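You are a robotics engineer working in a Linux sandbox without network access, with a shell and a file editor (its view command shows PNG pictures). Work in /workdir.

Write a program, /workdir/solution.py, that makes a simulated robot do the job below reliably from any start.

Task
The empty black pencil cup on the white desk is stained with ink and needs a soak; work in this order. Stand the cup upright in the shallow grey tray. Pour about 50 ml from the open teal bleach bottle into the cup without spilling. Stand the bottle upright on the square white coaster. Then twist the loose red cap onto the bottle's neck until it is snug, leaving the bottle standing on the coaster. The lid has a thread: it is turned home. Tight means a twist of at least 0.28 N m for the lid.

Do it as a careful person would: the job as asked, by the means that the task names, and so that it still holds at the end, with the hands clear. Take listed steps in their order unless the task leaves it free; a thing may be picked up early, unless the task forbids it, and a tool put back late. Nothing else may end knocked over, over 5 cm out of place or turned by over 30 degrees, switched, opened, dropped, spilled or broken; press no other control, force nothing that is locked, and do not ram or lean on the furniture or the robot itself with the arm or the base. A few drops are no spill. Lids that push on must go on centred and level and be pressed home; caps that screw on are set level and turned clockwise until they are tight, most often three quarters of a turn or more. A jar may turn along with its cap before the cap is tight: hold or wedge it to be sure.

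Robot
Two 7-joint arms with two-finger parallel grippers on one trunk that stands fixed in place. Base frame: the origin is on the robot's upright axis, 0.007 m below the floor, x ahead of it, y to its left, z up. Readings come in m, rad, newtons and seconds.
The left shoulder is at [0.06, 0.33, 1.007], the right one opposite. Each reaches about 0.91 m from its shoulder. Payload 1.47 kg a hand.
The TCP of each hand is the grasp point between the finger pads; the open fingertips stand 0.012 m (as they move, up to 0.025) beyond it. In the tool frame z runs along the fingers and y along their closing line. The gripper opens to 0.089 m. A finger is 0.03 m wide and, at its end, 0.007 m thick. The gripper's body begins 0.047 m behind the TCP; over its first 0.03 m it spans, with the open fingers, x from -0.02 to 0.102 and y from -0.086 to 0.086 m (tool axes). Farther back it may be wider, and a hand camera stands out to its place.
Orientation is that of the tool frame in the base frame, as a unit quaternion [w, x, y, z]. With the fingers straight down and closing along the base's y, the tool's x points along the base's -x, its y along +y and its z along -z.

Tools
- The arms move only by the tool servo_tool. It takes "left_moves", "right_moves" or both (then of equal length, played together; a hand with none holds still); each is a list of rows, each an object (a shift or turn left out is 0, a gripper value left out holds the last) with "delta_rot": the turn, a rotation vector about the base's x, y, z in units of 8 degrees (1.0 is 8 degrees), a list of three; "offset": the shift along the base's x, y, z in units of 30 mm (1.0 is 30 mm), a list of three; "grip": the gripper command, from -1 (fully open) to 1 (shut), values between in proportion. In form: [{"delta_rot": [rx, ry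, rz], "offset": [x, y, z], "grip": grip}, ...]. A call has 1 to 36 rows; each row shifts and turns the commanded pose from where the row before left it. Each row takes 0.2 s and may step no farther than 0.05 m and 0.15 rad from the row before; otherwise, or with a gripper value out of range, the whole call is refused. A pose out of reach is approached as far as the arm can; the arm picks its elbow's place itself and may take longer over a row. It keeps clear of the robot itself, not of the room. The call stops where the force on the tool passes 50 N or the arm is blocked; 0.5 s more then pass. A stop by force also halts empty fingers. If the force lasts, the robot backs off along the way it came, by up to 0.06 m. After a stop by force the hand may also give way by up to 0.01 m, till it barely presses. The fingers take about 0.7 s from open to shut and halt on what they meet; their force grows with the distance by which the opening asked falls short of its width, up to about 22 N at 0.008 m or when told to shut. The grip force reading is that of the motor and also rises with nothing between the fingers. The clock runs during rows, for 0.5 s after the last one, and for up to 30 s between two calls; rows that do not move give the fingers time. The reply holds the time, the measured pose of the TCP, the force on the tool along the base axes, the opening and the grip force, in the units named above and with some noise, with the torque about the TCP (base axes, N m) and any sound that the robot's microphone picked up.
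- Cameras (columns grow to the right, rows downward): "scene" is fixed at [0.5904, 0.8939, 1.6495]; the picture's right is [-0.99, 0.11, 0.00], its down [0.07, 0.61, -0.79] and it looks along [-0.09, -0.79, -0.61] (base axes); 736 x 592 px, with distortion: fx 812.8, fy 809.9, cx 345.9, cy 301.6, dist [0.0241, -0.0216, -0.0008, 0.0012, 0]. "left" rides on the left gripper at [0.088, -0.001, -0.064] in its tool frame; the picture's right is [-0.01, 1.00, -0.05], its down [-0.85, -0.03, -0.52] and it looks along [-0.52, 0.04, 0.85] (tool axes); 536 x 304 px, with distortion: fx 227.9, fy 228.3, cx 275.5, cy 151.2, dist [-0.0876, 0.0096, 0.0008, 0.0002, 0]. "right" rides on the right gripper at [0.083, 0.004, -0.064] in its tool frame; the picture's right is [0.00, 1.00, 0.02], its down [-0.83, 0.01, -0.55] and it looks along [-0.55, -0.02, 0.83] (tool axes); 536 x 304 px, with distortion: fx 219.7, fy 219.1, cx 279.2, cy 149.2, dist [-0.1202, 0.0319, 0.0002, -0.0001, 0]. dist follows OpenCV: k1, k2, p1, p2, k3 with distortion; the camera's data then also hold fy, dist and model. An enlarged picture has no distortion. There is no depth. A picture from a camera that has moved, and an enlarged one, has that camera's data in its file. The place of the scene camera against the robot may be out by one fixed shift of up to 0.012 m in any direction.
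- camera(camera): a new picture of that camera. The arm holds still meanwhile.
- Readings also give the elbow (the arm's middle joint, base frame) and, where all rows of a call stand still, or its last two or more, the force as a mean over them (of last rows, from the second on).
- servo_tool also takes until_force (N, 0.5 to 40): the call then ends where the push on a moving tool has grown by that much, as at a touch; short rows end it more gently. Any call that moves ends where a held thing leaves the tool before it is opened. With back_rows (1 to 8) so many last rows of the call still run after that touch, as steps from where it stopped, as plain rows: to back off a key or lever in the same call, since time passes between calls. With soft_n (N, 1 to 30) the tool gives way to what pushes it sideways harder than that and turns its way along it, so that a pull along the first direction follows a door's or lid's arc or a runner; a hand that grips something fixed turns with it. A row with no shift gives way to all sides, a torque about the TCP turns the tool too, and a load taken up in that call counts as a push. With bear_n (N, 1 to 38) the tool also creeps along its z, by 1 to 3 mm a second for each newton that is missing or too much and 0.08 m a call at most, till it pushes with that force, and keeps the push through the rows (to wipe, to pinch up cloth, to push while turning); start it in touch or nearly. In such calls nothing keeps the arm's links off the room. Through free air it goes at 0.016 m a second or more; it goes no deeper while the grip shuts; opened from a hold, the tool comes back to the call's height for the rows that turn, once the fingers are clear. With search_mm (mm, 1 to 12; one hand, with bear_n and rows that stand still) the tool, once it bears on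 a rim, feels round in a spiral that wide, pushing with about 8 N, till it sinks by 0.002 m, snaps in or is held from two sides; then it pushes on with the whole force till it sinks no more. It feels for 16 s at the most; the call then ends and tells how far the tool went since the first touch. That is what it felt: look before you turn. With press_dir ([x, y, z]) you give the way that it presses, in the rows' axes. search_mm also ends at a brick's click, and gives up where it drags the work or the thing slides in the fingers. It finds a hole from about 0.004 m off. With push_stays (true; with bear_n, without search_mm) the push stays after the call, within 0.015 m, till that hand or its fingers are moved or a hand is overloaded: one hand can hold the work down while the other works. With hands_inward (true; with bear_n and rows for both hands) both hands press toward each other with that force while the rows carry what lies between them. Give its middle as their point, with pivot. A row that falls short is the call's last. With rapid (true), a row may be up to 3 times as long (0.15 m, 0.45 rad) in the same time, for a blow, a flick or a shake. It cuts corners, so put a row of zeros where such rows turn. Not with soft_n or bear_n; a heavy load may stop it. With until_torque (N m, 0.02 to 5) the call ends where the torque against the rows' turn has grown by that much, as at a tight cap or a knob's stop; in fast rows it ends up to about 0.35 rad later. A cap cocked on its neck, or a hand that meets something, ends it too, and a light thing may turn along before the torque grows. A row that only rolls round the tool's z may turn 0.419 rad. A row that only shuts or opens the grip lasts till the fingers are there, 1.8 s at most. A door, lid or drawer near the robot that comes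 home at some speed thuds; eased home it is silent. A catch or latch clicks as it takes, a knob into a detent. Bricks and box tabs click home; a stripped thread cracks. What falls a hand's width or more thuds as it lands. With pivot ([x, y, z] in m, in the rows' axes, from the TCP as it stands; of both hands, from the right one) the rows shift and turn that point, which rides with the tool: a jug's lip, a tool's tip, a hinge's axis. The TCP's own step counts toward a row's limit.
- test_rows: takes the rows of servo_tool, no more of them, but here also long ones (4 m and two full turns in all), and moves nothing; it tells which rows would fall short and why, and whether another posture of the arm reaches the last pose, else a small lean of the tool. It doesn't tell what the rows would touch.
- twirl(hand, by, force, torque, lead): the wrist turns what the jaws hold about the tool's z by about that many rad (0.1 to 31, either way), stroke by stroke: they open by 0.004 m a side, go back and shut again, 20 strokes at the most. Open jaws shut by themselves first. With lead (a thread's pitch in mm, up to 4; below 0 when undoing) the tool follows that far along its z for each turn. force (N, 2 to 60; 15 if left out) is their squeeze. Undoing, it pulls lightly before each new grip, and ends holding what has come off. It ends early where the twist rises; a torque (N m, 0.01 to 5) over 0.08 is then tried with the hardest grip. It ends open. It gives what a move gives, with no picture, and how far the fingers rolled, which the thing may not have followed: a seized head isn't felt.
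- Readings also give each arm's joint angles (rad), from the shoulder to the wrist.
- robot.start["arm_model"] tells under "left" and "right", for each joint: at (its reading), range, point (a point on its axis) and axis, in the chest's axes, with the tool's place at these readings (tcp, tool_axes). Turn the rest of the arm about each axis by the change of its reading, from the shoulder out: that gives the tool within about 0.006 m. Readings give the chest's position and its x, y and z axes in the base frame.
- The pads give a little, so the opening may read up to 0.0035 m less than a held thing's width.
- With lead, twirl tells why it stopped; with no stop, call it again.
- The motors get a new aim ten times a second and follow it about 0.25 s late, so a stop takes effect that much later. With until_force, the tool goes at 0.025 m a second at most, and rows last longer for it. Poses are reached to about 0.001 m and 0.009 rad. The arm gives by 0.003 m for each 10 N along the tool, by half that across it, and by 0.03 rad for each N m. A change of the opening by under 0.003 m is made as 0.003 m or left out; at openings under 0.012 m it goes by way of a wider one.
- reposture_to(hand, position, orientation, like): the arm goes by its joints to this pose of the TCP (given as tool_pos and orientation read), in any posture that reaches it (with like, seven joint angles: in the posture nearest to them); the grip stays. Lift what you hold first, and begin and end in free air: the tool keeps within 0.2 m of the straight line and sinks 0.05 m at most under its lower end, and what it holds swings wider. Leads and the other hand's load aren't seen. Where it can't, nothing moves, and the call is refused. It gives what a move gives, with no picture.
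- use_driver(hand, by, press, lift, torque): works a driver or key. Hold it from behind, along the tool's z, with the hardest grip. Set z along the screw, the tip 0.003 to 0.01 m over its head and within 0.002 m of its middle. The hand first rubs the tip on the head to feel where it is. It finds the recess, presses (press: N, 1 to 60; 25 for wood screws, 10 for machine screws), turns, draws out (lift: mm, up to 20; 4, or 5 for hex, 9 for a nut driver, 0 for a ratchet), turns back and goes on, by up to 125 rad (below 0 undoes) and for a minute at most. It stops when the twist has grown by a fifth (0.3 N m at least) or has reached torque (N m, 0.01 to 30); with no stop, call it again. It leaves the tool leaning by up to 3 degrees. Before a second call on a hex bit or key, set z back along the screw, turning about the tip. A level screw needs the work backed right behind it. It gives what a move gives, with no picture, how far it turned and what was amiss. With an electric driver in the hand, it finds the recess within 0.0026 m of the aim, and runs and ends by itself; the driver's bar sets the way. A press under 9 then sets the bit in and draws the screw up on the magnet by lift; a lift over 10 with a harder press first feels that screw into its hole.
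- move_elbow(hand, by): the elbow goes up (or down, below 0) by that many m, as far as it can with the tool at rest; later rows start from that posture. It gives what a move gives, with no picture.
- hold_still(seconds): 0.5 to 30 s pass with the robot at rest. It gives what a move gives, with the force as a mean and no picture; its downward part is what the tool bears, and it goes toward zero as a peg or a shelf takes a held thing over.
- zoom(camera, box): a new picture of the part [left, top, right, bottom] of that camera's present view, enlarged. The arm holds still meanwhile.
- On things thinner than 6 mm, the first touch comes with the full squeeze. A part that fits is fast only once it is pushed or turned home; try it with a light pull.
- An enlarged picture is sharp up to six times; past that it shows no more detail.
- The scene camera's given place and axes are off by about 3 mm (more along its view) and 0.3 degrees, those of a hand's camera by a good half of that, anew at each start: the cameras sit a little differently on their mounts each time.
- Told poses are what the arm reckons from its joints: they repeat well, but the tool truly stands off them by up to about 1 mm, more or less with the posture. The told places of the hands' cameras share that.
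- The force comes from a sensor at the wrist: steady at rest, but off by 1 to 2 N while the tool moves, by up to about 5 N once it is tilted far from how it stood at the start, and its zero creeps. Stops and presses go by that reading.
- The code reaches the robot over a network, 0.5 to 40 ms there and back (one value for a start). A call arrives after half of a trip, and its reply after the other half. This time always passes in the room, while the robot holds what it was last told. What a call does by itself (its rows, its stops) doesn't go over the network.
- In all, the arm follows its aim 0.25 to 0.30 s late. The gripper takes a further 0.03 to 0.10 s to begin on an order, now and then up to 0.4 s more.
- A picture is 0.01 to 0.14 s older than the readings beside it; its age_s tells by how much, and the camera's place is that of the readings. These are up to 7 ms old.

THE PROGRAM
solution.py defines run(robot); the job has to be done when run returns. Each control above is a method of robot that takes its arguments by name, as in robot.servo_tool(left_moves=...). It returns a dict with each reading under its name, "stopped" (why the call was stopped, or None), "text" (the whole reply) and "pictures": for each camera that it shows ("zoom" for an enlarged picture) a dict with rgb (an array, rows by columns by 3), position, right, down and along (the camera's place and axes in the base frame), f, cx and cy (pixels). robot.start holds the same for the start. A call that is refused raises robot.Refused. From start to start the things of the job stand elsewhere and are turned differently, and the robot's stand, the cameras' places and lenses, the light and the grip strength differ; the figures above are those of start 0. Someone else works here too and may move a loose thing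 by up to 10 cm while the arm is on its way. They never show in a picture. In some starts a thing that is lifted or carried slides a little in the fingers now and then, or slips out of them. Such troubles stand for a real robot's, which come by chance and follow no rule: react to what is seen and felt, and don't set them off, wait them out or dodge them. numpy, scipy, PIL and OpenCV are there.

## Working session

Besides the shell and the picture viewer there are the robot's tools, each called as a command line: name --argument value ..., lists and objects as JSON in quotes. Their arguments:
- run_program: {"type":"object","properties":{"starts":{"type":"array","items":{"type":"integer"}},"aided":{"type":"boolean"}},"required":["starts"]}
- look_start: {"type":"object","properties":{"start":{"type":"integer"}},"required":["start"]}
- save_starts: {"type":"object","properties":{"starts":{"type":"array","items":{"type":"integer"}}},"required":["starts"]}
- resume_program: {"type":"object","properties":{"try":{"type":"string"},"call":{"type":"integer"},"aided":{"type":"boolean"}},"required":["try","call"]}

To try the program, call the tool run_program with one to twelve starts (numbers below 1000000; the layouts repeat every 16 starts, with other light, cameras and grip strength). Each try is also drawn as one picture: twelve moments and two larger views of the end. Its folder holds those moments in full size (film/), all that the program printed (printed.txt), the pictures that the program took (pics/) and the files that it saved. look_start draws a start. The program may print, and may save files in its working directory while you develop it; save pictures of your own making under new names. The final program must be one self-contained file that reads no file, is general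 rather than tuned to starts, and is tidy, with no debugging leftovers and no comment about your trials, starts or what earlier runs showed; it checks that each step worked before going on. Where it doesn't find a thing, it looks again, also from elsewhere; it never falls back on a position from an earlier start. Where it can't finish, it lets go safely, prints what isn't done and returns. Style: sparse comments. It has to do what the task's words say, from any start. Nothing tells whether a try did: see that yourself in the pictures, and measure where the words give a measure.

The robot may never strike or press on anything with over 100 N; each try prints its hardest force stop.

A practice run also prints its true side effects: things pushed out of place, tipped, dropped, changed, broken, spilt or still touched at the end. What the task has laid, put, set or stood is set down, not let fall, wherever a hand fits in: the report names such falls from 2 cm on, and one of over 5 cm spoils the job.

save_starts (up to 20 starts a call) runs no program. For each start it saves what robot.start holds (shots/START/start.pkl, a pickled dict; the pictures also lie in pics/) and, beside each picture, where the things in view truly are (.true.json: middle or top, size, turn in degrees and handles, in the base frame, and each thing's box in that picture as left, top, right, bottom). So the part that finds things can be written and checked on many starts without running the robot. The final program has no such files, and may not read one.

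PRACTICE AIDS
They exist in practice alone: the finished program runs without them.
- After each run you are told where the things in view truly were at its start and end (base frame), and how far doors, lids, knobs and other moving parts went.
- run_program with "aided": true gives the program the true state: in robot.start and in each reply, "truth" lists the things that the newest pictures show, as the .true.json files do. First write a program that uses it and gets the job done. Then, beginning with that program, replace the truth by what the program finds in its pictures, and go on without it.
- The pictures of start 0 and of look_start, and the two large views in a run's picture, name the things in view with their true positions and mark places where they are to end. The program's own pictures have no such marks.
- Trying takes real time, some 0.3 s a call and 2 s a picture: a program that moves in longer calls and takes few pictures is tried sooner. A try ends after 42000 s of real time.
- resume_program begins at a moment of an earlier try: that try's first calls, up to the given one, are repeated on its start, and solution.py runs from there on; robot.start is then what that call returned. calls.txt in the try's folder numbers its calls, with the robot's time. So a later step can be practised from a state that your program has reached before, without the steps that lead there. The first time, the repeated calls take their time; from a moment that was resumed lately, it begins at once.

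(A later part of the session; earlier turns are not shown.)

```bash
cd /workdir; sed -n 1,560p solution.py
```

```text
"""Stand the cup in the tray, pour 50 ml into it, stand the bottle on the coaster and cap it."""
import math
import time

import cv2
import numpy as np
from scipy.ndimage import binary_opening, binary_propagation, distance_transform_edt, map_coordinates
from scipy.spatial.transform import Rotation

rad = math.radians
UP = np.array([0.0, 0.0, 1.0])

NEAREST = 0.46
CUP_RADIUS, CUP_HEIGHT = 0.0421, 0.095
CUP_BORE, CUP_FLOOR = 0.0385, 0.003
TRAY_SIZE, TRAY_FLOOR = (0.21, 0.122, 0.02), 0.0045
COASTER_SIZE = (0.089, 0.089, 0.007)
CAP_RADIUS, CAP_HEIGHT = 0.0175, 0.028
NECK_RADIUS, MOUTH_HEIGHT = 0.015, 0.263
BOTTLE_GRIP_HEIGHT = 0.135
DOSE_ML, PUDDLE_ML, ML_PER_NEWTON = 50, 10, 100
STREAM_FLOW = 3.5
CAP_TORQUE = 0.42


class Setback(Exception):
    """A step did not go as planned."""


def unit(v):
    return np.asarray(v, float) / np.linalg.norm(v, axis=-1, keepdims=True)


def flat(heading):
    return np.array([math.cos(heading), math.sin(heading), 0.0])


def azimuth(v):
    return math.atan2(v[1], v[0])


def wrap(angle, period):
    return (angle + period / 2) % period - period / 2


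def apart(a, b):
    return math.hypot(a[0] - b[0], a[1] - b[1])


def turn(vector):
    return Rotation.from_rotvec(vector).as_matrix()


def turn_vector(matrix):
    return Rotation.from_matrix(matrix).as_rotvec()


def tool_frame(heading, lean, roll=0.0):
    """Fingers lean from straight down toward heading; at roll 0 the camera is on top."""
    return turn(UP * heading) @ turn([0, math.pi - lean, 0]) @ turn(UP * (math.pi + roll))


class Pose:
    def __init__(self, p, axes=None):
        self.p = np.array(p, float)
        self.axes = np.eye(3) if axes is None else axes

    def __call__(self, points):
        return np.asarray(points, float) @ self.axes.T + self.p

    def __matmul__(self, other):
        return Pose(self(other.p), self.axes @ other.axes)

    def inverse(self):
        return Pose(-self.p @ self.axes, self.axes.T)

    def moved(self, shift):
        return Pose(self.p + shift, self.axes)

    def backed(self, distance):
        return self.moved(-distance * self.axes[:, 2])

    @property
    def yaw(self):
        return azimuth(self.axes[:, 0])

    @property
    def tilt(self):
        return math.acos(np.clip(self.axes[2, 2], -1, 1))


class Arm:
    def __init__(self, robot, name):
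        self.robot, self.name = robot, name
        start = robot.start
        self.read(start)
        self.model = start["arm_model"][name]
        self.chest = Pose(start["chest position"], np.array(start["chest axes"], float).T)
        self.shoulder = self.chest(self.model["point"][1])
        self.eye = Eye(self)
        self.posture = None
        self.held = self.load = self.taken_at = None
        self.release_width, self.least_width, self.way_out = 0.089, 0.0, 0.0

    def read(self, reply):
        w, x, y, z = reply[self.name + "_orientation"]
        self.pose = Pose(reply[self.name + "_tool_pos"], Rotation.from_quat([x, y, z, w]).as_matrix())
        self.joints = reply[self.name + "_joint angles"]
        self.opening = reply[self.name + "_opening"]
        self.clock = reply["clock"]
        return reply

    def solve(self, goal, seed):
        """Joint angles near seed that reach goal, or None."""
        goal = self.chest.inverse() @ goal
        low, high = np.array(self.model["range"]).T + [[0.08], [-0.08]]
        joints = np.array(seed, float)
        for _ in range(80):
            link, points, axes = Pose(np.zeros(3)), [], []
            for point, axis, angle in zip(self.model["point"], unit(self.model["axis"]), joints - self.model["at"]):
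                points.append(link(point))
                axes.append(link.axes @ axis)
                link = link @ Pose(point, turn(axis * angle)) @ Pose(np.negative(point))
            tool = link @ Pose(self.model["tcp"], np.array(self.model["tool_axes"]).T)
            error = np.r_[goal.p - tool.p, 0.3 * turn_vector(goal.axes @ tool.axes.T)]
            if np.linalg.norm(error) < 2e-4:
                return joints
            jacobian = np.hstack([np.cross(axes, tool.p - points), 0.3 * np.array(axes)]).T
            step = jacobian.T @ np.linalg.solve(jacobian @ jacobian.T + 1e-4 * np.eye(6), error)
            joints = np.clip(joints + step * min(1.0, 0.3 / np.abs(step).max()), low, high)
        return None

    def servo(self, rows, **options):
        return self.read(self.robot.servo_tool(**{self.name + "_moves": rows}, **options))["stopped"]

    def play(self, poses, step, start=None, **options):
        rows, last = [], start or self.pose
        for pose in poses:
            shift, swing = pose.p - last.p, turn_vector(pose.axes @ last.axes.T)
            count = max(1, math.ceil(np.linalg.norm(shift) / step), math.ceil(np.linalg.norm(swing) / 0.11))
            rows += [{"offset": (shift / count / 0.03).tolist(),
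                      "delta_rot": (swing / count / rad(8)).tolist()}] * count
            last = pose
        for first in range(0, len(rows), 36):
            stopped = self.servo(rows[first:first + 36], **options)
            if stopped:
                return stopped
        return None

    def go(self, *poses, step=0.035, start=None):
        stopped = self.play(poses, step, start)
        if stopped or np.linalg.norm(self.pose.p - poses[-1].p) > 0.01:
            raise Setback(f"the {self.name} arm did not arrive ({stopped or 'out of reach'})")

    def feel(self, pose, force):
        """Creep toward pose; tells why the move ended early, if it did."""
        return self.play([pose], 0.003, until_force=force)

    def grip(self, width):
        self.servo([{"grip": float(np.clip(1 - 2 * width / 0.089, -1, 1))}])

    def grasp(self, shape, place, widths):
        self.release_width = self.opening
        self.grip(0)
        if not widths[0] < self.opening < widths[1]:
            raise Setback(f"the fingers did not close on the {shape.name}")
        self.held, self.least_width = shape, widths[0]
        self.load, self.taken_at = self.pose.inverse() @ place, self.pose

    def holds(self, shape):
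        return self.held is shape and self.opening > self.least_width

    def bearing(self, place, axes):
        """The tool pose, turned about like axes, that has its load upright at place."""
        righting = np.cross(axes @ self.load.axes[:, 2], UP)
        size = max(np.linalg.norm(righting), 1e-9)
        axes = turn(righting / size * math.asin(min(size, 0.5))) @ axes
        return Pose(place - axes @ self.load.p, axes)

    def set_down(self, goal):
        """Lower the load until it bears on something at the expected height."""
        above = self.pose
        touched = self.feel(goal.moved(-UP * 0.02), 3.5)
        if not self.holds(self.held):
            raise Setback(f"the {self.held.name} left the fingers")
        if not touched or self.pose.p[2] > goal.p[2] + 0.012:
            self.go(above, step=0.01)
            raise Setback(f"the {self.held.name} did not come down where expected")

    def release(self):
        self.held = None
        self.grip(self.release_width)

    def withdraw(self):
        distance, self.way_out = self.way_out, 0.0
        if distance:
            self.release()
            self.go(self.pose.backed(distance), step=0.018)

    def adopt(self, posture, pose):
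        if posture is self.posture:
            return self.go(pose)
        x, y, z, w = Rotation.from_matrix(pose.axes).as_quat().tolist()
        outward = math.copysign(0.08, self.shoulder[1])
        for shift in ((0, 0, 0), (0, outward, 0), (-0.04, 2 * outward, 0.04)):
            joints = self.solve(pose.moved(shift), posture)
            try:
                reply = self.robot.reposture_to(hand=self.name, position=(pose.p + shift).tolist(), orientation=[w, x, y, z],
                                                like=list(posture) if joints is None else joints.tolist())
            except self.robot.Refused:
                continue
            if not self.read(reply)["stopped"]:
                self.posture = posture
                return None
        raise Setback(f"the {self.name} arm could not change its posture")

    def weigh(self):
        return -self.read(self.robot.hold_still(seconds=0.5))[self.name + "_mean force"][2]

    def viewpoint(self, target, height, heading, slant):
        """A tool pose whose camera sees target past the fingers, no flatter than the reach demands."""
        for angle in np.arange(slant, rad(60), rad(4)):
            axes = tool_frame(heading, angle + rad(22))
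            eye = target + (UP - flat(heading) * math.tan(angle)) * (height - target[2])
            pose = Pose(eye - axes @ self.eye.mount.p, axes)
            if self.solve(pose.moved(flat(heading) * 0.025), self.posture) is not None:
                return pose
        raise Setback(f"the {self.name} camera cannot be brought to look")


class View:
    def __init__(self, picture, offset=(0, 0, 0), least_white=1.0):
        self.rgb = np.asarray(picture["rgb"])
        self.white = max(float(np.percentile(self.rgb.min(2), 92)), least_white)
        axes = np.array([picture["right"], picture["down"], picture["along"]], float).T
        self.pose = Pose(picture["position"], Rotation.from_matrix(axes).as_matrix()) @ Pose(offset)
        self.focal = np.array([picture["f"], picture.get("fy") or picture["f"]], float)
        self.centre = np.array([picture["cx"], picture["cy"]], float)
        self.dist = np.zeros(5) if picture.get("dist") is None else picture["dist"]
        self.size = np.array(self.rgb.shape[1::-1])

    def project(self, points):
        x, y, z = np.moveaxis((np.asarray(points) - self.pose.p) @ self.pose.axes, -1, 0)
        x, y = x / np.maximum(z, 1e-3), y / np.maximum(z, 1e-3)
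        k1, k2, p1, p2, k3 = self.dist
        r2 = np.minimum(x * x + y * y, 3.0)
        radial = 1 + r2 * (k1 + r2 * (k2 + r2 * k3))
        bent = [x * radial + 2 * p1 * x * y + p2 * (r2 + 2 * x * x), y * radial + 2 * p2 * x * y + p1 * (r2 + 2 * y * y)]
        return np.stack(bent, -1) * self.focal + self.centre

    def shows(self, pixels):
        return np.all((pixels >= 1) & (pixels < self.size - 2), -1)

    def scale(self, point):
        """Pixels per metre at point."""
        return self.focal[0] / max((point - self.pose.p) @ self.pose.axes[:, 2], 0.03)

    def tones(self):
        """Logarithms of red, green and blue, relative to the picture's white."""
        smooth = cv2.GaussianBlur(self.rgb.astype(np.float32), (0, 0), 0.8)
        some = smooth[::4, ::4].reshape(-1, 3)
        pale = np.median(some[some.min(1) >= np.percentile(some.min(1), 70)], 0) + 1
        cast = np.clip(pale / pale.mean(), 0.85, 1.15)
        return np.moveaxis(np.log(smooth / (self.white * cast) + 0.05), -1, 0)


def sample(image, pixels):
    return map_coordinates(image, [pixels[..., 1], pixels[..., 0]], order=1, mode="nearest")


def ramp(value, low, high):
    return np.clip((value - low) / (high - low), 0, 1)


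# Each colour test gives how well the pixels match, and an image that falls by about 1 across the outline.
def teal(tones, scale):
    r, g, b = tones
    match = ramp(g - r, 0.1, 0.28) * ramp(b - g, 0.4, 0.2) * ramp(b - r, -0.1, 0.1)
    return match, 6 * (np.minimum(np.exp(g), 0.45) - np.exp(r))


def red(tones, scale):
    r, g, b = tones
    return ramp(r - g, 0.25, 0.55) * ramp(g - b, 0.6, 0.35), 4 * np.exp(r) - 10 * np.exp(g)


def black(tones, scale):
    r, g, b = tones
    tint = np.max([g - 1.5 * r + 0.5 * b, g - b, r - g - 0.5], 0)
    return ramp(g, -0.55, -0.85) * ramp(tint, 0.5, 0.3), -7 * np.exp(g / 2)


def grey(tones, scale):
    level = tones.mean(0)
    return ramp(np.ptp(tones, axis=0), 0.45, 0.28) * ramp(level, -1.4, -1.0), -6 * level


def white(tones, scale):
    level = tones.mean(0)
    window = np.ones((2 * max(2, round(0.006 * scale)) + 1,) * 2, np.uint8)
    shadow_line = cv2.morphologyEx(level, cv2.MORPH_BLACKHAT, window)
    plain = ramp(np.ptp(tones, axis=0), 0.5, 0.35) * ramp(level, -1.1, -0.8)
    return plain * ramp(cv2.blur(shadow_line, window.shape), 0.06, 0.03), -16 * shadow_line * cv2.erode(plain, window)


def shifts(size, *axes):
    return [np.r_[size * np.asarray(axis), 0, 0, 0] for axis in axes]


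def turns(size, *axes):
    return [np.r_[0, 0, 0, size * np.asarray(axis)] for axis in axes]


ON_DESK = shifts(0.03, (1, 0, 0), (0, 1, 0)) + turns(0.5, UP) + shifts(0.003, UP)


class Shape:
    """A stack of superellipses, each given as (height, half length, half width, exponent)."""

    def __init__(self, name, colour, sections, period=None, tolerance=0.0007, label_top=0.0, least_share=0.4,
                 leans=False, lies=False):
        self.name, self.colour, self.period = name, colour, period
        self.tolerance, self.label_top, self.least_share, self.leans = tolerance, label_top, least_share, leans
        self.sections = z, a, b, power = np.array(sections, float).T[:, :, None]
        angle = (np.arange(72) + 0.5) * math.pi / 36
        cos, sin = np.cos(angle), np.sin(angle)
        radius = (abs(cos) ** power + abs(sin) ** power) ** (-1 / power)
        points = np.stack([a * radius * cos, b * radius * sin, z + 0 * cos], -1)
        normals = unit(np.cross(np.roll(points, -1, 1) - np.roll(points, 1, 1), np.gradient(points, axis=0)))
        lid = np.tile(UP, (1, len(angle), 1))
        first = 0 if z.min() == 0 else 1
        self.points = np.concatenate([points[:1], points, points[-1:]])[first:]
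        self.normals = np.concatenate([-lid, normals, lid])[first:]
        self.middle = UP * (z.min() + z.max()) / 2
        self.freedom = ON_DESK + (turns(0.3, (1, 0, 0), (0, 1, 0)) + shifts(0.012, UP) if leans else [])
        sides = [turn(flat(yaw) * math.pi / 2) for yaw in np.radians((0, 45, 90, 135))] if lies else []
        self.stances = [Pose(self.middle, axes) @ Pose(-self.middle) for axes in [np.eye(3)] + sides]

    def lowest(self, pose):
        return pose(self.points)[..., 2].min()

    def resting(self, pose, level):
        """The pose set upright if it nearly is, and let down onto level if that is given."""
        if pose.tilt < rad(8):
            pose = Pose(pose(self.middle) - self.middle, turn(UP * pose.yaw))
        return pose.moved(UP * (level - self.lowest(pose))) if level else pose

    def blocks(self, eye, rays):
        z, a, b, power = self.sections
        x, y = eye[:2, None, None] + rays.T[:2, None] * (z - eye[2]) / (rays[:, 2] + 1e-12)
        return np.any(np.minimum(abs(x) / a, 1) ** power + np.minimum(abs(y) / b, 1) ** power < 1, 0)

    def outline(self, pose, eye, count):
        """Evenly spread silhouette points and their normals, in the shape's frame."""
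        eye = pose.inverse()(eye)
        grid = np.dstack([self.points, self.normals, np.sum((self.points - eye) * self.normals, -1)])
        found = []
        for one, other in ((grid[:-1], grid[1:]), (grid, np.roll(grid, 1, 1))):
            flips = one[..., 6] * other[..., 6] < 0
            one, other = one[flips], other[flips]
            found.append(one + (other - one) * one[:, 6:] / (one[:, 6:] - other[:, 6:]))
        found = np.concatenate(found)
        found = found[~self.blocks(eye, found[:, :3] + 0.002 * unit(found[:, 3:6]) - eye)]
        rays, gap, chosen = unit(found[:, :3] - eye), np.full(len(found), np.inf), []
        for _ in range(min(count, len(found))):
            chosen.append(gap.argmax())
            gap = np.minimum(gap, np.linalg.norm(rays - rays[chosen[-1]], axis=1))
        return found[chosen, :3], unit(found[chosen, 3:6])


def prism(length, width, height, power):
    return [(z, length / 2, width / 2, power) for z in np.linspace(0, height, 2 + int(height / 0.003))]


def cylinder(radius, height):
    return prism(2 * radius, 2 * radius, height, 2)


def bottle_sections(lowest):
    z = np.linspace(lowest, 0.2427, 60)
    girth = np.interp(z, (0, 0.006, 0.159, 0.169, 0.2275), (0.8, 1, 1, 0.935, 0))
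    return np.column_stack([z, 0.0147 + 0.029 * girth, 0.0147 + 0.02 * girth, 2 + 0.59 * girth])


CUP_SECTIONS = [(0, 0.04, 0.04, 2)] + cylinder(CUP_RADIUS, CUP_HEIGHT)[1:]
CUP = Shape("cup", black, CUP_SECTIONS, leans=True)
STOOD_CUP = Shape("cup", black, CUP_SECTIONS)
RIM = Shape("cup", black, cylinder(CUP_RADIUS, CUP_HEIGHT - 0.0008)[-2:], tolerance=0.00025)
CAP = Shape("cap", red, cylinder(CAP_RADIUS, CAP_HEIGHT - 0.002) + [(CAP_HEIGHT, 0.0163, 0.0163, 2)],
            least_share=0.68, lies=True)
TRAY = Shape("tray", grey, prism(*TRAY_SIZE, 30), math.pi, tolerance=0.0012)
COASTER = Shape("coaster", white, prism(*COASTER_SIZE, 30), math.pi / 2)
BOTTLE = Shape("bottle", teal, bottle_sections(0), math.pi, tolerance=0.0009, label_top=0.155)
NECK = Shape("neck", teal, bottle_sections(0.195))
FINGER = Shape("finger", black, [(z, 0.015, 0.0035, 30) for z in np.linspace(-0.005, 0.009, 24)], tolerance=0.0004)


def find_edges(view, images, shape, pose, reach):
    """Outline points, the edge pixel found for each, its outward direction per metre and its strength."""
    match, image = images
    points, normals = shape.outline(pose, view.pose.p, 120)
    pixels = view.project(pose(points))
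    tangents = np.cross(pose(points) - view.pose.p, normals @ pose.axes.T)
    outward = unit(view.project(pose(points) + 1e-3 * tangents) - pixels)[:, ::-1] * (1, -1)
    scale = view.scale(pose(shape.middle))
    span, half = max(2, round(reach * scale)), int(np.clip(round(0.001 * scale), 1, 3))
    steps = np.arange(-span - half - 1, span + half + 2)
    spots = pixels[:, None] + steps[:, None] * outward[:, None]
    profile = sample(image, spots)
    fall = (profile[:, :-2 * half] - profile[:, 2 * half:]) * view.shows(spots[:, half:-half])
    before, here, after = fall[:, :-2], fall[:, 1:-1], fall[:, 2:]
    steps = steps[half + 1:-half - 1]
    peaks = np.tanh(here) * (here >= before) * (here > after) * (1 - 0.5 * (steps / span) ** 2)
    best = np.arange(len(points)), peaks.argmax(1)
    fraction = 0.5 * (after[best] - before[best]) / np.maximum(2 * here[best] - before[best] - after[best], 1e-6)
    edges = pixels + (steps[best[1]] + np.clip(fraction, -1, 1))[:, None] * outward
    within = np.max([sample(match, edges - depth * scale * outward) for depth in (0.003, 0.008)], 0)
    within[points[:, 2] < shape.label_top] = 1
    keep = view.shows(pixels)
    strength = ramp(peaks[best], 0.1, 0.35) * within * min(1.0, 1.5 * keep.sum() / max(len(keep), 1))
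    return points[keep], edges[keep], outward[keep] / scale, strength[keep]


def fit(views, shape, pose, freedom, reach):
    """Match the outline to the views; freedom lists the allowed (shift, turn) motions at their likely size.

    Returns the pose and the share of the outline that was found.
    """
    start, pivot = pose, pose(shape.middle)
    images = [shape.colour(view.tones(), view.scale(pivot)) for view in views]
    grain = max(shape.tolerance, 0.8 / min(view.scale(pivot) for view in views))

    def posed(amounts):
        motion = amounts[:-1] @ np.array(freedom)
        return Pose(pivot + motion[:3], turn(motion[3:])) @ start.moved(-pivot)

    def misses(amounts):
        pose, swell = posed(amounts), 0.0005 * amounts[-1]
        return np.concatenate([np.sum((view.project(pose(points)) - edges) * outward, 1) + swell
                               for view, (points, edges, outward, _) in zip(views, found)])

    amounts, basis = np.zeros(len(freedom) + 1), np.eye(len(freedom) + 1)
    for span in np.maximum(reach * 0.7 ** np.arange(8), 3.5 * grain):
        found = [find_edges(*each, shape, posed(amounts), span) for each in zip(views, images)]
        strength = np.concatenate([each[3] for each in found])
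        if strength.sum() < 8:
            return start, 0.0
        miss = misses(amounts)
        slope = np.array([misses(amounts + 0.01 * nudge) - miss for nudge in basis]) / 0.01
        for narrowing in (1, 1.5, 2, 2.5):
            weight = strength / (1 + (narrowing * miss / span) ** 2) ** 2 / (3 * grain) ** 2
            step = np.linalg.solve(slope * weight @ slope.T + basis, slope * weight @ miss + amounts)
            amounts, miss = amounts - step, miss - step @ slope
    return posed(amounts), float(np.mean(strength * (abs(miss) < 1.5 * grain)))


def candidates(view, shape, centre, radius):
    """The likeliest upright poses on the level of centre, best first."""
    match, image = shape.colour(view.tones(), view.scale(centre + shape.middle))
    step = 0.0025 if shape is COASTER else 0.005
    block = np.mgrid[-0.025:0.0249:step, -0.025:0.0249:step, :1].reshape(3, -1).T
    yaws = np.arange(0, shape.period, rad(30 if shape is BOTTLE else 5)) if shape.period else [0.0]
    found = []
    for cell in centre + np.mgrid[-radius:radius + 0.025:0.05, -radius:radius + 0.025:0.05, :1].reshape(3, -1).T:
        if not (0.48 < cell[0] < 0.95 and view.shows(view.project(cell + shape.middle))):
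            continue
        best = 0.0, None
        for yaw in yaws:
            pose = Pose(cell, turn(UP * yaw))
            points, normals = shape.outline(pose, view.pose.p, 32)
            if len(points) < 32:
                break
            spots = pose([points - 0.8 * step * normals, points + 0.6 * step * normals, points - 0.009 * normals])
            pixels = view.project(spots)
            slide = np.stack([view.project(spots + 0.01 * axis) - pixels for axis in np.eye(3)], -2) / 0.01
            u, v = np.moveaxis(np.clip(pixels[..., None, :] + block @ slide + 0.5, 0, view.size - 1).astype(int), -1, 0)
            score = np.clip(image[v[0], u[0]] - image[v[1], u[1]], -1, 1).mean(0) * match[v[2], u[2]].mean(0)
            if score.max() > best[0]:
                best = score.max(), pose.moved(block[score.argmax()])
        if best[0] > 0.1 and best[1](shape.points)[..., 0].min() > NEAREST:
            found.append(best)
    return sorted(found, key=lambda each: -each[0])[:4]


def cup_wall(view, cup, angles):
    """Heights, and the tones seen at each along the far inner wall; heights below zero show the floor."""
    heights = np.arange(-0.025, 0.035, 0.0002)
    around = azimuth(cup.p - view.pose.p) + np.radians(np.arange(*angles))
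    wall = np.broadcast_arrays(CUP_BORE * np.cos(around), CUP_BORE * np.sin(around), heights[:, None] + CUP_FLOOR)
    pixels = view.project(cup.p + np.stack(wall, -1))
    return heights, np.stack([sample(tone, pixels) for tone in view.tones()], -1)


def floor_shine(heights, tones, share=10):
    return np.percentile(tones[heights < -0.003].mean(-1), share)


def liquid_volume(heights, tones):
    """Millilitres, from the edge where the liquid's even surface ends; None where there is no such edge."""
    surface = np.median(tones[heights < 0], (0, 1))
    even = ramp(np.linalg.norm(tones - surface, axis=-1), 0.7, 0.3).mean(1)
    if even[abs(heights - 0.001) < 0.001].mean() < 0.5:
        return PUDDLE_ML
    even_below = np.convolve(even, np.ones(25) / 25)[:len(even) - 8]
    edge = np.tanh(np.linalg.norm(tones[8:] - tones[:-8], axis=-1) / 0.3).mean(1)
    score = edge * even_below * (heights[4:-4] > 0)
    depth = heights[4 + score.argmax()]
    return max(PUDDLE_ML, depth * math.pi * CUP_BORE ** 2 * 1e6) if score.max() > 0.4 else None


def closed_end_up(view, cap):
    """An open end shows darker inside than on its rim."""
    ring = np.array([flat(angle) for angle in np.arange(0, 6.2, 0.1)])
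    radii = np.array([0.004, 0.008, 0.012, 0.0158])[:, None, None]
    *inside, rim = sample(view.tones()[0], view.project(cap(radii * ring + UP * CAP_HEIGHT))).mean(1)
    return cap.tilt < 0.1 and np.mean(inside) > rim - 0.16


def room_around(view, centre):
    """A function that tells how far points over the desk are from the things round centre."""
    offsets = np.moveaxis(np.mgrid[-0.15:0.15:0.002, -0.15:0.15:0.002, :1][..., 0], 0, -1)
    r, g, b = (sample(tone, view.project(centre + offsets)) for tone in view.tones())
    taken = (np.ptp([r, g, b], axis=0) > 0.45) | (g < -1.0)
    taken = binary_opening(taken & (np.linalg.norm(offsets, axis=-1) > CAP_RADIUS + 0.008), iterations=2)
    tall = binary_propagation(binary_opening(taken & (b - g > 0.25), iterations=5), mask=taken)
    low_gap, tall_gap = (0.002 * (distance_transform_edt(~mask) - distance_transform_edt(mask)).T for mask in (taken, tall))

    def room(points):
        cells, height = (points - centre + 0.15)[:, :2] / 0.002, points[:, 2] - centre[2]
        return np.minimum(sample(low_gap, cells) + 2 * np.maximum(height - 0.045, 0),
                          sample(tall_gap, cells) + np.maximum(height - 0.115, 0))

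    return room


class Eye:
    """A hand's camera, its told place corrected by where it sees its own open fingers."""

    def __init__(self, arm):
        self.arm = arm
        views = [View(arm.robot.start["pictures"][arm.name]) for _ in range(3)]
        self.lens = views.pop()
        for view, side in zip(views, (-1, 1)):
            view.pose = view.pose.moved((side * (arm.opening + 0.007) / 2 + 0.0007) * arm.pose.axes[:, 1])
        fingers, share = fit(views, FINGER, arm.pose, shifts(0.005, *np.eye(3)), 0.005)
        self.offset = (arm.pose.p - fingers.p) @ self.lens.pose.axes * (share > 0.4)
        self.mount = arm.pose.inverse() @ self.lens.pose

    def shoot(self, control, key, **options):
        return View(control(camera=self.arm.name, **options)["pictures"][key], self.offset, 0.9 * self.lens.white)

    def view(self):
        return self.shoot(self.arm.robot.camera, self.arm.name)

    def close_up(self, shape, pose, margin):
        self.lens.pose = self.arm.pose @ self.mount
        pixels = self.lens.project(pose(shape.points + margin * shape.normals)).reshape(-1, 2)
        box = np.clip([pixels.min(0), pixels.max(0)], 0, self.lens.size).astype(int)
        if min(box[1] - box[0]) < 16:
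            return self.view()
```

```bash
cd /workdir; sed -n 561,1110p solution.py
```

```text
        return self.shoot(self.arm.robot.zoom, "zoom", box=box.ravel().tolist())

    def measure(self, shape, pose, freedom, reach=0.012, stances=1):
        view = self.close_up(shape, pose, reach + 0.004)
        return max((fit([view], shape, pose @ stance, freedom, reach / part)
                    for stance in shape.stances[:stances] for part in (1, 2, 4)), key=lambda each: each[1])

    def locate(self, shape, centre, radius, expected=None):
        """The pose of a thing that rests on the level of centre, or is propped up a little; else None."""
        best, share = self.measure(shape, expected, shape.freedom) if expected else (None, 0.0)
        if share < 0.55:
            if best and apart(best.p, expected.p) < 0.006:
                share += 0.1
            view = self.view()
            rough = [(score, *fit([view], shape, pose, shape.freedom, 0.008))
                     for score, pose in candidates(view, shape, centre, radius)]
            for _, pose, _ in sorted(rough, key=lambda each: -each[0] * each[2])[:2]:
                if share < 0.7:
                    other = self.measure(shape, pose, shape.freedom, 0.008, len(shape.stances))
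                    if other[1] > max(share, shape.least_share):
                        best, share = other
        if share < 0.4:
            return None
        return shape.resting(best, None if shape.leans else centre[2])


RIGHT_POSTURE = (0.0, 0.0, 0.0, 1.8, 0.0, 1.3, 0.0)
CUP_POSTURE = (-0.9, 0.7, 1.3, 2.3, -2.0, 0.9, -1.2)
BOTTLE_POSTURE = (0.3, 0.3, 0.5, 2.2, -2.2, 1.06, -0.7)
CUP_LOOKOUT = Pose((0.5, 0.26, 1.15), tool_frame(rad(12), rad(38), math.pi))
CUP_CARRY, BOTTLE_CARRY = 0.03, 0.025
CAP_OPENING = 0.052
HAND_CORNERS = np.array([(x, side * y, z) for side in (-1, 1) for xs, y, z in (
    ((-0.015, 0.015), 0.033, 0.021), ((-0.015, 0.015), 0.039, -0.015), ((-0.018, 0.018), 0.055, -0.03),
    ((-0.02, 0.02), 0.074, -0.05), ((-0.022, 0.037), 0.05, -0.047), ((-0.056, 0.111), 0.025, -0.07)) for x in xs])


def cup_grasp(cup, heading, side):
    """Pinch the cup's left or right wall with a low hand, to pass under the lamp."""
    axis = cup.axes[:, 2]
    facing = Pose(cup.p, turn(np.cross(UP, axis)) @ turn(UP * heading))
    lean = rad(66) + min(0.0, math.asin(axis @ flat(heading)))
    corner = Pose((0.012, side * CUP_BORE, CUP_HEIGHT - 0.015), tool_frame(0, lean, math.pi))
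    return facing @ corner @ Pose((-0.015, 0, -0.025))


def cap_grasp(cap, heading, lean):
    """Close across the cap's axis, the fingertips a little above what it rests on."""
    x, y, _ = cap.axes[:, 2] @ tool_frame(heading, lean)
    roll = wrap(math.atan2(y, x), math.pi) if cap.tilt > 0.1 else 0.0
    grasp = Pose(cap(CAP.middle), tool_frame(heading, lean, roll))
    return grasp.backed((CAP.lowest(cap) + 0.008 - grasp(HAND_CORNERS)[:, 2].min()) / math.cos(lean))


def in_fingers(tool, shape):
    """The ways in which a held thing can move between the pads; at the fingertips it can also rock."""
    x, y, z = tool.axes.T
    rocking = shifts(0.004, y) + turns(0.06, z) if shape in (CUP, CAP) else []
    return shifts(0.02, x, z) + turns(0.2, y) + turns(0.06, x) + rocking


class Job:
    def __init__(self, robot):
        self.robot = robot
        self.left, self.right = Arm(robot, "left"), Arm(robot, "right")
        self.desk = 0.75
        self.places = {}
        self.cup_home = self.rest = self.flow_tilt = self.dry = None
        self.poured = 0.0
        self.unseen_doses = 0
        self.bottle_placed = self.cap_upright = self.cap_seated = False

    def watch(self, target, aside=0.0):
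        """Look down on target; a hand that holds something keeps back from the desk's edge."""
        target = np.array([target[0], target[1] - aside, self.desk])
        heading = azimuth(target - self.right.shoulder) / 2
        self.right.go(self.right.viewpoint(target, self.desk + 0.5, heading, rad(-16 if self.right.held else 0)))

    def look(self, eye, shape, lift=0.0, everywhere=False):
        last, level = self.places.get(shape), self.desk + lift
        if everywhere or not last:
            place = eye.locate(shape, np.array([0.68, eye.arm.pose.p[1], level]), 0.4)
        else:
            place = eye.locate(shape, np.array([*last.p[:2], level]), 0.15, shape.resting(last, level))
        if place:
            self.places[shape] = place
        return place

    def find(self, shape, lift=0.0):
        """Look from where the right hand is, then from other places along the desk."""
        place = self.look(self.right.eye, shape, lift)
        for y in (-0.15, -0.38, 0.05):
            if not place:
                self.watch((0.68, y))
                place = self.look(self.right.eye, shape, lift, everywhere=True)
        if not place:
            raise Setback(f"the {shape.name} is not to be seen on the desk")
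        return place

    def triangulate(self, shape):
        """Two views, the last from straight above, tell at what height the thing rests."""
        place, views = self.find(shape), []
        for aside in (0.2, 0.02):
            self.watch(place.p, aside)
            views.append(self.right.eye.close_up(shape, place, 0.03))
        place, share = fit(views, shape, self.find(shape), ON_DESK + shifts(0.03, UP), 0.02)
        if share < 0.45:
            raise Setback(f"two views of the {shape.name} disagree")
        self.places[shape] = place
        return place

    def confirm(self, eye, shape):
        before = self.places[shape]
        place = self.look(eye, shape, shape.lowest(before) - self.desk)
        if not place or apart(place.p, before.p) > 0.013:
            raise Setback(f"the {shape.name} is no longer where it was")
        return place

    def check_load(self, arm, eye):
        """Measure how the held thing now sits in the fingers."""
        shape = arm.held
        if not arm.holds(shape):
            raise Setback(f"the {shape.name} left the fingers")
        guess = arm.pose @ arm.load
        view = eye.close_up(shape, guess, 0.025)
        pose, share = max((fit([view], shape, guess, in_fingers(arm.pose, shape), reach) for reach in (0.006, 0.013, 0.028)),
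                          key=lambda each: each[1])
        if share < 0.3:
            raise Setback(f"the {shape.name} cannot be made out in the fingers")
        arm.load = arm.pose.inverse() @ pose
        self.places[shape] = Pose(pose.p, turn(UP * pose.yaw))

    def approach(self, arm, eye, shape, grasp_at, stops):
        """Close in by stages, looking at each whether the thing is still there."""
        arm.release_width = arm.opening
        too_deep = (arm.pose.p - grasp_at(self.places[shape]).backed(stops[0]).p) @ arm.pose.axes[:, 2]
        if too_deep > 0.01:
            arm.go(arm.pose.backed(too_deep))
        for distance in stops:
            arm.way_out = stops[0] - distance
            arm.go(grasp_at(self.places[shape]).backed(distance))
            self.confirm(eye, shape)
        grasp = grasp_at(self.places[shape])
        arm.way_out = stops[0]
        arm.go(grasp.backed(stops[-1] - 0.005))
        if arm.feel(grasp, 5):
            if np.linalg.norm(arm.pose.p - grasp.p) > 0.004:
                raise Setback(f"the hand met something on its way to the {shape.name}")
            arm.go(arm.pose.backed(0.004))
        return self.confirm(eye, shape)

    def survey(self):
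        self.right.adopt(RIGHT_POSTURE, Pose((0.55, -0.12, 1.16), tool_frame(rad(10), rad(32))))
        self.desk = self.triangulate(BOTTLE).p[2]

    def take_cup(self):
        left = self.left
        self.watch(self.places[BOTTLE].p)
        tray = self.find(TRAY)
        left.adopt(CUP_POSTURE, CUP_LOOKOUT)
        cup = self.look(left.eye, CUP) or self.find(CUP)
        self.cup_home = min(self.cup_home or cup, cup, key=lambda place: place.p[0])
        # Player, lamp foot and shade leave one low way in and out: past the foremost place where the cup has stood.
        way = cup.p - self.cup_home.p + (0.067, -0.026, 0)
        side = -math.copysign(1, way[1])
        heading = azimuth(way) + side * math.asin(CUP_BORE / np.linalg.norm(way))
        left.grip(0.022)
        cup = self.approach(left, left.eye, CUP, lambda place: cup_grasp(place, heading, side), (0.12, 0.055))
        left.grasp(CUP, cup, (0.0012, 0.014))
        gap = np.linalg.norm(np.maximum(abs(tray.inverse()(self.cup_home.p)) - np.divide(TRAY_SIZE, 2), 0))
        run_up = np.clip(gap - CUP_RADIUS - 0.01, 0, 0.06)
        lifted = left.pose.moved(UP * 0.01)
        out = lifted.moved((self.cup_home.p - cup.p) * (1, 1, 0))
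        left.go(lifted, out, out.moved((-run_up, 0, CUP_CARRY - 0.01)), step=0.012)

    def place_cup(self):
        left = self.left
        if not left.holds(CUP):
            self.take_cup()
        for _ in range(4):
            self.check_load(left, left.eye)
            goal = left.bearing(self.find(TRAY).p + UP * TRAY_FLOOR, left.taken_at.axes)
            if apart(goal.p, left.pose.p) < 0.006:
                break
            above = goal.moved(UP * (CUP_CARRY - TRAY_FLOOR))
            raised = left.pose.moved(UP * max(0.0, above.p[2] - left.pose.p[2]))
            left.go(raised, raised.moved((0.6 * min(0.0, above.p[0] - raised.p[0]), 0, 0)), above, step=0.02)
        else:
            raise Setback("the cup does not come to rest over the tray")
        left.set_down(goal)
        self.places[STOOD_CUP] = Pose(left.pose(left.load.p))
        self.desk = self.places[STOOD_CUP].p[2] - TRAY_FLOOR - 0.0015
        left.way_out = 0.09
        left.withdraw()
        left.go(CUP_LOOKOUT.moved((0, 0.07, 0)))
        along, across, _ = self.find(TRAY).inverse()(self.find(STOOD_CUP, TRAY_FLOOR).p)
        if abs(along) > 0.045 or abs(across) > 0.014:
            raise Setback("the cup does not stand in the middle of the tray")

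    def side_heading(self, place):
        return azimuth(place - self.left.shoulder) + rad(25)

    def swivel_needed(self, bottle):
        return wrap(self.side_heading(bottle.p) - bottle.yaw, math.pi)

    def bottle_grasp(self, bottle):
        swivel = self.swivel_needed(bottle)
        if not rad(-24) < swivel < rad(18):
            raise Setback("the bottle's wide side faces the hand")
        heading = self.side_heading(bottle.p) - np.clip(swivel, rad(-16), rad(10))
        return Pose(bottle.p + UP * BOTTLE_GRIP_HEIGHT, tool_frame(heading, math.pi / 2, math.pi)).backed(0.002)

    def face_bottle(self):
        """Swivel the bottle by its neck until the left hand can span it."""
        right = self.right
        for _ in range(3):
            self.watch(self.places[BOTTLE].p)
            bottle = self.find(BOTTLE)
            swivel = self.swivel_needed(bottle)
            if right.held or rad(-14) < swivel < rad(9):
                return
            axes = tool_frame(azimuth(bottle.p - right.shoulder) - swivel / 2, rad(18))
            right.grip(0.07)
            self.approach(right, right.eye, BOTTLE, lambda place: Pose(place.p + UP * 0.255, axes), (0.05,))
            right.grasp(NECK, bottle, (0.024, 0.038))
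            right.go(Pose(right.pose.p, turn(UP * swivel) @ axes))
            self.places[BOTTLE] = Pose(bottle.p, turn(UP * swivel) @ bottle.axes)
            right.withdraw()

    def take_bottle(self):
        left = self.left
        self.face_bottle()
        if left.posture is not BOTTLE_POSTURE:
            left.adopt(BOTTLE_POSTURE, Pose((0.52, 0.26, 1.14), tool_frame(rad(10), math.pi / 2, math.pi)))
            left.go(self.bottle_grasp(self.places[BOTTLE]).backed(0.15).moved((0, 0.1, 0.06)))
        left.grip(0.089)
        self.confirm(self.right.eye, BOTTLE)
        bottle = self.approach(left, self.right.eye, BOTTLE, self.bottle_grasp, (0.13, 0.072))
        empty = left.weigh()
        left.grasp(BOTTLE, bottle, (0.055, 0.078))
        left.go(left.pose.moved(UP * BOTTLE_CARRY), step=0.007)
        if self.flow_tilt is None:
            # A fuller bottle starts to run sooner; begin a few degrees short of that.
            self.flow_tilt = rad(93.5 - 2.3 * np.clip(left.weigh() - empty, 2.5, 10))
        cup = self.places[STOOD_CUP].p
        self.rest = np.array([(bottle.p[0] + cup[0]) / 2, cup[1] - 0.17, self.desk])

    def pour_pose(self, tilt):
        """The mouth swings from the resting place to just over the cup, the bottle's foot clear of the desk."""
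        heading = self.side_heading(self.rest)
        across = flat(heading + math.pi / 2)
        axes = turn(-flat(heading) * tilt) @ tool_frame(heading, math.pi / 2, math.pi)
        cos, sin = math.cos(tilt), math.sin(tilt)
        mouth = self.places[STOOD_CUP].p - across * (0.012 + NECK_RADIUS * cos)
        mouth += (self.rest - mouth) * max(0.0, 1 - tilt / rad(50)) ** 1.5
        mouth[2] = self.desk + max(TRAY_FLOOR + CUP_HEIGHT + 0.012 + 0.045 * cos + NECK_RADIUS * sin,
                                   BOTTLE_CARRY + MOUTH_HEIGHT * cos + 0.045 * sin,
                                   BOTTLE_CARRY + (MOUTH_HEIGHT - BOTTLE_GRIP_HEIGHT) * cos + 0.095 * sin)
        return Pose(mouth - axes @ self.left.load(UP * MOUTH_HEIGHT), axes)

    def tip(self, tilt, pace=rad(5)):
        x, y, _ = self.left.pose.axes[2]
        now = math.atan2(abs(y), -x)
        tilts = np.linspace(now, tilt, 2 + int(abs(tilt - now) / pace))[1:]
        self.left.go(*map(self.pour_pose, tilts), step=0.03 if len(tilts) > 1 else 0.015)

    def aim_neck(self, view):
        left = self.left
        guess = left.pose @ left.load
        pose, share = fit([view], NECK, guess, in_fingers(left.pose, NECK)[:2], 0.018)
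        if share > 0.4 and np.linalg.norm(pose.p - guess.p) > 0.004:
            left.load = left.pose.inverse() @ pose

    def pooled(self, wall):
        return floor_shine(*wall) > self.dry + 1.25

    def inspect_cup(self):
        """Look into the cup at a slant, and return its exact pose in that view."""
        right = self.right
        target = self.places[STOOD_CUP].p + UP * 0.05
        right.go(right.viewpoint(target, self.desk + 0.47, azimuth(target - right.shoulder), rad(24)))
        cup = self.confirm(right.eye, STOOD_CUP)
        view = right.eye.close_up(RIM, cup, 0.008)
        cup, share = fit([view], RIM, cup, ON_DESK[:2], 0.006)
        if share < 0.35:
            raise Setback("the cup's rim cannot be made out")
        wall = cup_wall(view, cup, (-20, 40))
        self.dry = self.dry or floor_shine(*wall)
        self.poured = (liquid_volume(*wall) or self.poured) if self.pooled(wall) else 0.0
        return cup

    def trickle(self, cup, goal):
        """Tip in small steps until the level in the cup reaches goal, or the bottle is a whole dose lighter."""
        left, eye = self.left, self.right.eye
        wet, weights = self.poured > 0, []
        tilt, rate = self.flow_tilt, 1.0
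        self.tip(tilt, rad(1.5))
        aim = self.pour_pose(tilt)
        while tilt < rad(104):
            tilt += rad(0.7 if not wet else 0.25 if rate < 1.5 else 0.03)
            # The joints stick over such short steps, so each counts from the last aim, not from the reading.
            since, last_aim, aim = left.clock, aim, self.pour_pose(tilt)
            left.go(aim, step=0.005, start=last_aim)
            self.flow_tilt = max(self.flow_tilt, tilt - rad(0.5))
            weights.append(left.weigh())
            view = eye.close_up(RIM, cup, 0.016)
            rim, share = fit([view], RIM, cup, ON_DESK[:2], 0.006)
            if share < 0.25 or apart(rim.p, cup.p) > 0.002:
                raise Setback("the cup has moved")
            wall = cup_wall(view, cup, (5, 45))
            wet = wet or floor_shine(*wall, 60) > self.dry + 0.5
            if self.pooled(wall) or self.poured > 2 * PUDDLE_ML:
                if self.poured < PUDDLE_ML:
                    self.poured, rate = PUDDLE_ML, 3.0
                # A strong stream ruffles the surface, which then reads too low or not at all.
                lapse = left.clock - since
                flow = ((liquid_volume(*wall) or 0.0) - self.poured) / lapse
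                flow = STREAM_FLOW if flow < -1.5 or self.poured == PUDDLE_ML else np.clip(flow, 0.3, 8)
                self.poured, rate = self.poured + flow * lapse, max(1.0, (rate + flow) / 2)
                wait = (goal - self.poured) / rate - 0.2
                if wait < 1.5:
                    return time.sleep(max(wait, 0))
            elif len(weights) > 5 and (np.mean(weights[:-3]) - np.mean(weights[-3:])) * ML_PER_NEWTON > DOSE_ML:
                self.unseen_doses += 1
                return None
            self.aim_neck(view)
        raise Setback("too little runs from the bottle")

    def pour(self):
        left = self.left
        if not left.holds(BOTTLE):
            self.take_bottle()
        self.watch(self.places[BOTTLE].p, aside=0.15)
        self.check_load(left, self.right.eye)
        for _ in range(10):
            cup = self.inspect_cup()
            if self.poured > DOSE_ML - 3:
                return
            if self.unseen_doses > 1:
                raise Setback("the bottle gets lighter, but nothing shows in the cup")
            self.tip(0)
            try:
                self.tip(self.flow_tilt - rad(14))
                self.check_load(left, self.right.eye)
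                self.trickle(cup, 0.72 * DOSE_ML + 0.3 * self.poured)
            finally:
                self.tip(0)
        raise Setback("the cup holds too little")

    def pick_cap(self):
        """Take the cap however it lies, from the side that leaves the hand most room."""
        right = self.right
        self.places.pop(CAP, None)
        self.watch((0.7, self.rest[1]), aside=0.2)
        cap = self.triangulate(CAP)
        self.cap_upright = closed_end_up(right.eye.close_up(CAP, cap, 0.016), cap)
        level = max(self.desk, CAP.lowest(cap) - 0.003)
        cap = self.places[CAP] = CAP.resting(cap, level)
        room = room_around(right.eye.close_up(CAP, cap, 0.11), np.array([*cap(CAP.middle)[:2], level]))

        def merit(choice):
            grasp = cap_grasp(cap, *choice)
            gap = min(room(grasp.backed(distance)(HAND_CORNERS)).min() for distance in (0, 0.02, 0.04))
            return min(gap, 0.015) - 0.004 * abs(choice[0] - rad(20)) - 0.008 * abs(choice[1] - rad(22) * self.cap_upright)

        choices = [(rad(heading), rad(lean)) for heading in range(-20, 91, 10) for lean in (0, 14, 22, 30, 38, 46)]
        for choice in sorted(choices, key=merit, reverse=True):
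            grasp = cap_grasp(cap, *choice).moved((0.015, 0, 0))
            if all(right.solve(grasp.backed(distance), RIGHT_POSTURE) is not None for distance in (0, 0.14)):
                break
        else:
            raise Setback("the cap is out of reach")
        right.grip(CAP_OPENING)
        cap = self.approach(right, right.eye, CAP, lambda place: cap_grasp(place, *choice), (0.14, 0.045))
        right.grasp(CAP, cap, (0.026, 0.04))
        right.go(right.pose.moved(UP * 0.008), right.pose.backed(0.14), step=0.015)
        right.way_out = 0.0

    def topple_cap(self):
        """Set the cap on its edge on the coaster, so that it falls over by a quarter turn."""
        right = self.right
        self.left.go(self.pour_pose(0).moved((0, 0.07, 0.012)), step=0.015)
        self.watch(self.rest, aside=0.17)
        spot, axes = self.find(COASTER).p + UP * COASTER_SIZE[2], tool_frame(rad(15), rad(68))
        goal = Pose(spot + UP * 0.021 - axes @ right.load(CAP.middle), axes)
        right.go(goal.moved(UP * 0.12), goal.moved(UP * 0.015))
        right.set_down(goal)
        right.way_out = 0.06
        right.withdraw()

    def take_cap(self):
        for _ in range(6):
            if not self.right.holds(CAP):
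                self.pick_cap()
            if self.cap_upright:
                return
            self.topple_cap()
        raise Setback("the cap does not come to stand closed end up")

    def stand_bottle(self):
        """The cap is fetched first: the right forearm passes low over the coaster on the way to it."""
        left, right = self.left, self.right
        if self.bottle_placed:
            self.bottle_placed = False
            left.withdraw()
        if not left.holds(BOTTLE):
            self.take_bottle()
        if not right.holds(CAP):
            self.tip(0)
        self.take_cap()
        self.tip(0)
        self.watch(self.rest, aside=0.17)
        coaster = self.find(COASTER)
        self.check_load(left, right.eye)
        spot = coaster.p + UP * COASTER_SIZE[2]
        axes = tool_frame(self.side_heading(spot), math.pi / 2, math.pi)
        foot = (left.pose @ left.load).p
        route = (foot[:2], (min(foot[0], spot[0]), spot[1]), spot[:2])
        left.go(*(left.bearing(np.array([x, y, spot[2] + 0.02]), axes) for x, y in route), step=0.015)
        self.watch(spot, aside=0.16)
        self.check_load(left, right.eye)
        self.check_coaster()
        left.go(left.bearing(spot + UP * 0.018, axes))
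        left.set_down(left.bearing(spot, axes))
        left.release()
        self.check_coaster()
        if apart(self.find(BOTTLE, COASTER_SIZE[2]).p, spot) > 0.014:
            raise Setback("the bottle is not in the middle of the coaster")
        self.bottle_placed = True

    def check_coaster(self):
        """The bottle hides much of the coaster: see a part of it in its place, or at least none elsewhere."""
        coaster = self.places[COASTER]
        place = self.right.eye.locate(COASTER, coaster.p, 0.15, coaster) or coaster
        if apart(place.p, coaster.p) > 0.012:
            self.places[COASTER] = place
            raise Setback("the coaster is no longer where it was")

    def seat_cap(self):
        left, right = self.left, self.right
        bottle = self.places[BOTTLE]
        heading = azimuth(bottle.p - right.shoulder)
        axes = turn(UP * (heading - right.taken_at.yaw)) @ right.taken_at.axes
        right.go(right.bearing(bottle(UP * (MOUTH_HEIGHT + 0.03)) - flat(heading) * 0.06, axes))
        bottle = self.confirm(right.eye, BOTTLE)
        mouth = np.array([*bottle.p[:2], self.desk + COASTER_SIZE[2] + MOUTH_HEIGHT])
        for height in (0.024, 0.013):
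            self.check_load(right, right.eye)
            right.go(right.bearing(mouth + UP * height, axes), step=0.015)
        above = right.pose
        right.feel(above.moved(-UP * 0.047), 4)
        if above.p[2] - right.pose.p[2] < 0.023:
            right.servo([{}] * 3, bear_n=6, search_mm=6, press_dir=[0, 0, -1])
        if not 0.023 < above.p[2] - right.pose.p[2] < 0.045:
            right.go(above.moved(UP * 0.02), step=0.01)
            raise Setback("the cap did not go onto the neck")
        self.places[CAP] = Pose((right.pose @ right.load).p)
        self.cap_seated = True
        right.release_width = 0.06
        right.release()

    def sight_cap(self):
        freedom = shifts(0.01, *np.eye(3)) + turns(0.1, *np.eye(3)[:2])
        cap, share = self.right.eye.measure(CAP, self.places[CAP], freedom)
        if share < 0.35:
            raise Setback("the cap cannot be made out on the neck")
        self.places[CAP] = Pose(cap(CAP.middle) - CAP.middle)
        return cap

    def close_bottle(self):
        left, right = self.left, self.right
        if not self.cap_seated and not (self.bottle_placed and right.holds(CAP)):
            self.stand_bottle()
        if not left.holds(BOTTLE):
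            left.grasp(BOTTLE, self.places[BOTTLE], (0.055, 0.078))
        if not self.cap_seated:
            self.seat_cap()
        axes = tool_frame(azimuth(self.places[CAP].p - right.shoulder), 0)
        right.way_out = 0.045
        right.go(Pose(self.places[CAP].p + UP * 0.029, axes))
        self.sight_cap()
        right.go(Pose(self.places[CAP].p + UP * 0.029, axes))
        for _ in range(5):
            reply = right.read(self.robot.twirl(hand="right", by=7, force=20, torque=CAP_TORQUE, lead=3.5))
            if "torque asked" in (reply["stopped"] or "") and reply["fingers rolled"] < 0.2:
                break
        else:
            raise Setback("the cap does not come tight")
        cap = self.sight_cap()
        if cap.tilt > rad(5) or cap(CAP.middle)[2] > self.desk + COASTER_SIZE[2] + MOUTH_HEIGHT - 0.002:
            right.read(self.robot.twirl(hand="right", by=-3, force=20, torque=1.5 * CAP_TORQUE, lead=-3.5))
            raise Setback("the cap has jammed askew")

    def clear_hands(self):
        self.right.withdraw()
        self.left.withdraw()
        self.watch(self.places[BOTTLE].p)
        if apart(self.find(BOTTLE, COASTER_SIZE[2]).p, self.places[COASTER].p) > 0.02:
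            raise Setback("the bottle has not stayed in the middle of the coaster")

    def recover(self):
        """Draw back each hand that holds nothing it should keep."""
        for arm in (self.right, self.left):
            arm.read(self.robot.hold_still(seconds=0.5))
            if not any(map(arm.holds, (CUP, BOTTLE, CAP))):
                arm.held = None
                arm.withdraw()

    def let_go(self, arm):
        """Set down what the hand holds, the cap well to the right of the bottle, and draw back."""
        if arm.held and arm.holds(arm.held):
            spot, height = arm.taken_at, 0.025
            if arm.held is CAP:
                spot, height = Pose(self.places[BOTTLE].p + (0.06, -0.18, -0.01), spot.axes), 0.12
                arm.go(Pose((*spot.p[:2], arm.pose.p[2]), spot.axes))
            if np.linalg.norm(arm.pose.p - spot.p) > 0.005:
                arm.go(spot.moved(UP * height), step=0.02)
                arm.feel(spot.moved(-UP * 0.01), 3.5)
            arm.way_out = 0.09
        arm.withdraw()

    def attempt(self, action, *arguments):
        try:
            action(*arguments)
        except (Setback, self.robot.Refused) as trouble:
            print(f"Setback: {trouble}.")
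            return False
        return True


def run(robot):
    job = Job(robot)
    steps = [(job.survey, "find the desk"), (job.place_cup, "stand the cup in the tray"),
             (job.pour, "pour 50 ml into the cup"), (job.stand_bottle, "stand the bottle on the coaster"),
             (job.close_bottle, "twist the cap tight"), (job.clear_hands, "leave the bottle standing on the coaster")]
    for index, (step, _) in enumerate(steps):
        for _ in range(6):
            if job.attempt(step):
                break
            job.attempt(job.recover)
        else:
            for arm in (job.left, job.right):
                job.attempt(job.let_go, arm)
            print("Not done: " + "; ".join(name for _, name in steps[index:]) + ".")
            return
    outcome = "Done" if job.poured < 1.3 * DOSE_ML else "Not done as asked, too much was poured"
    print(f"{outcome}: the cup holds about {job.poured:.0f} ml.")
```

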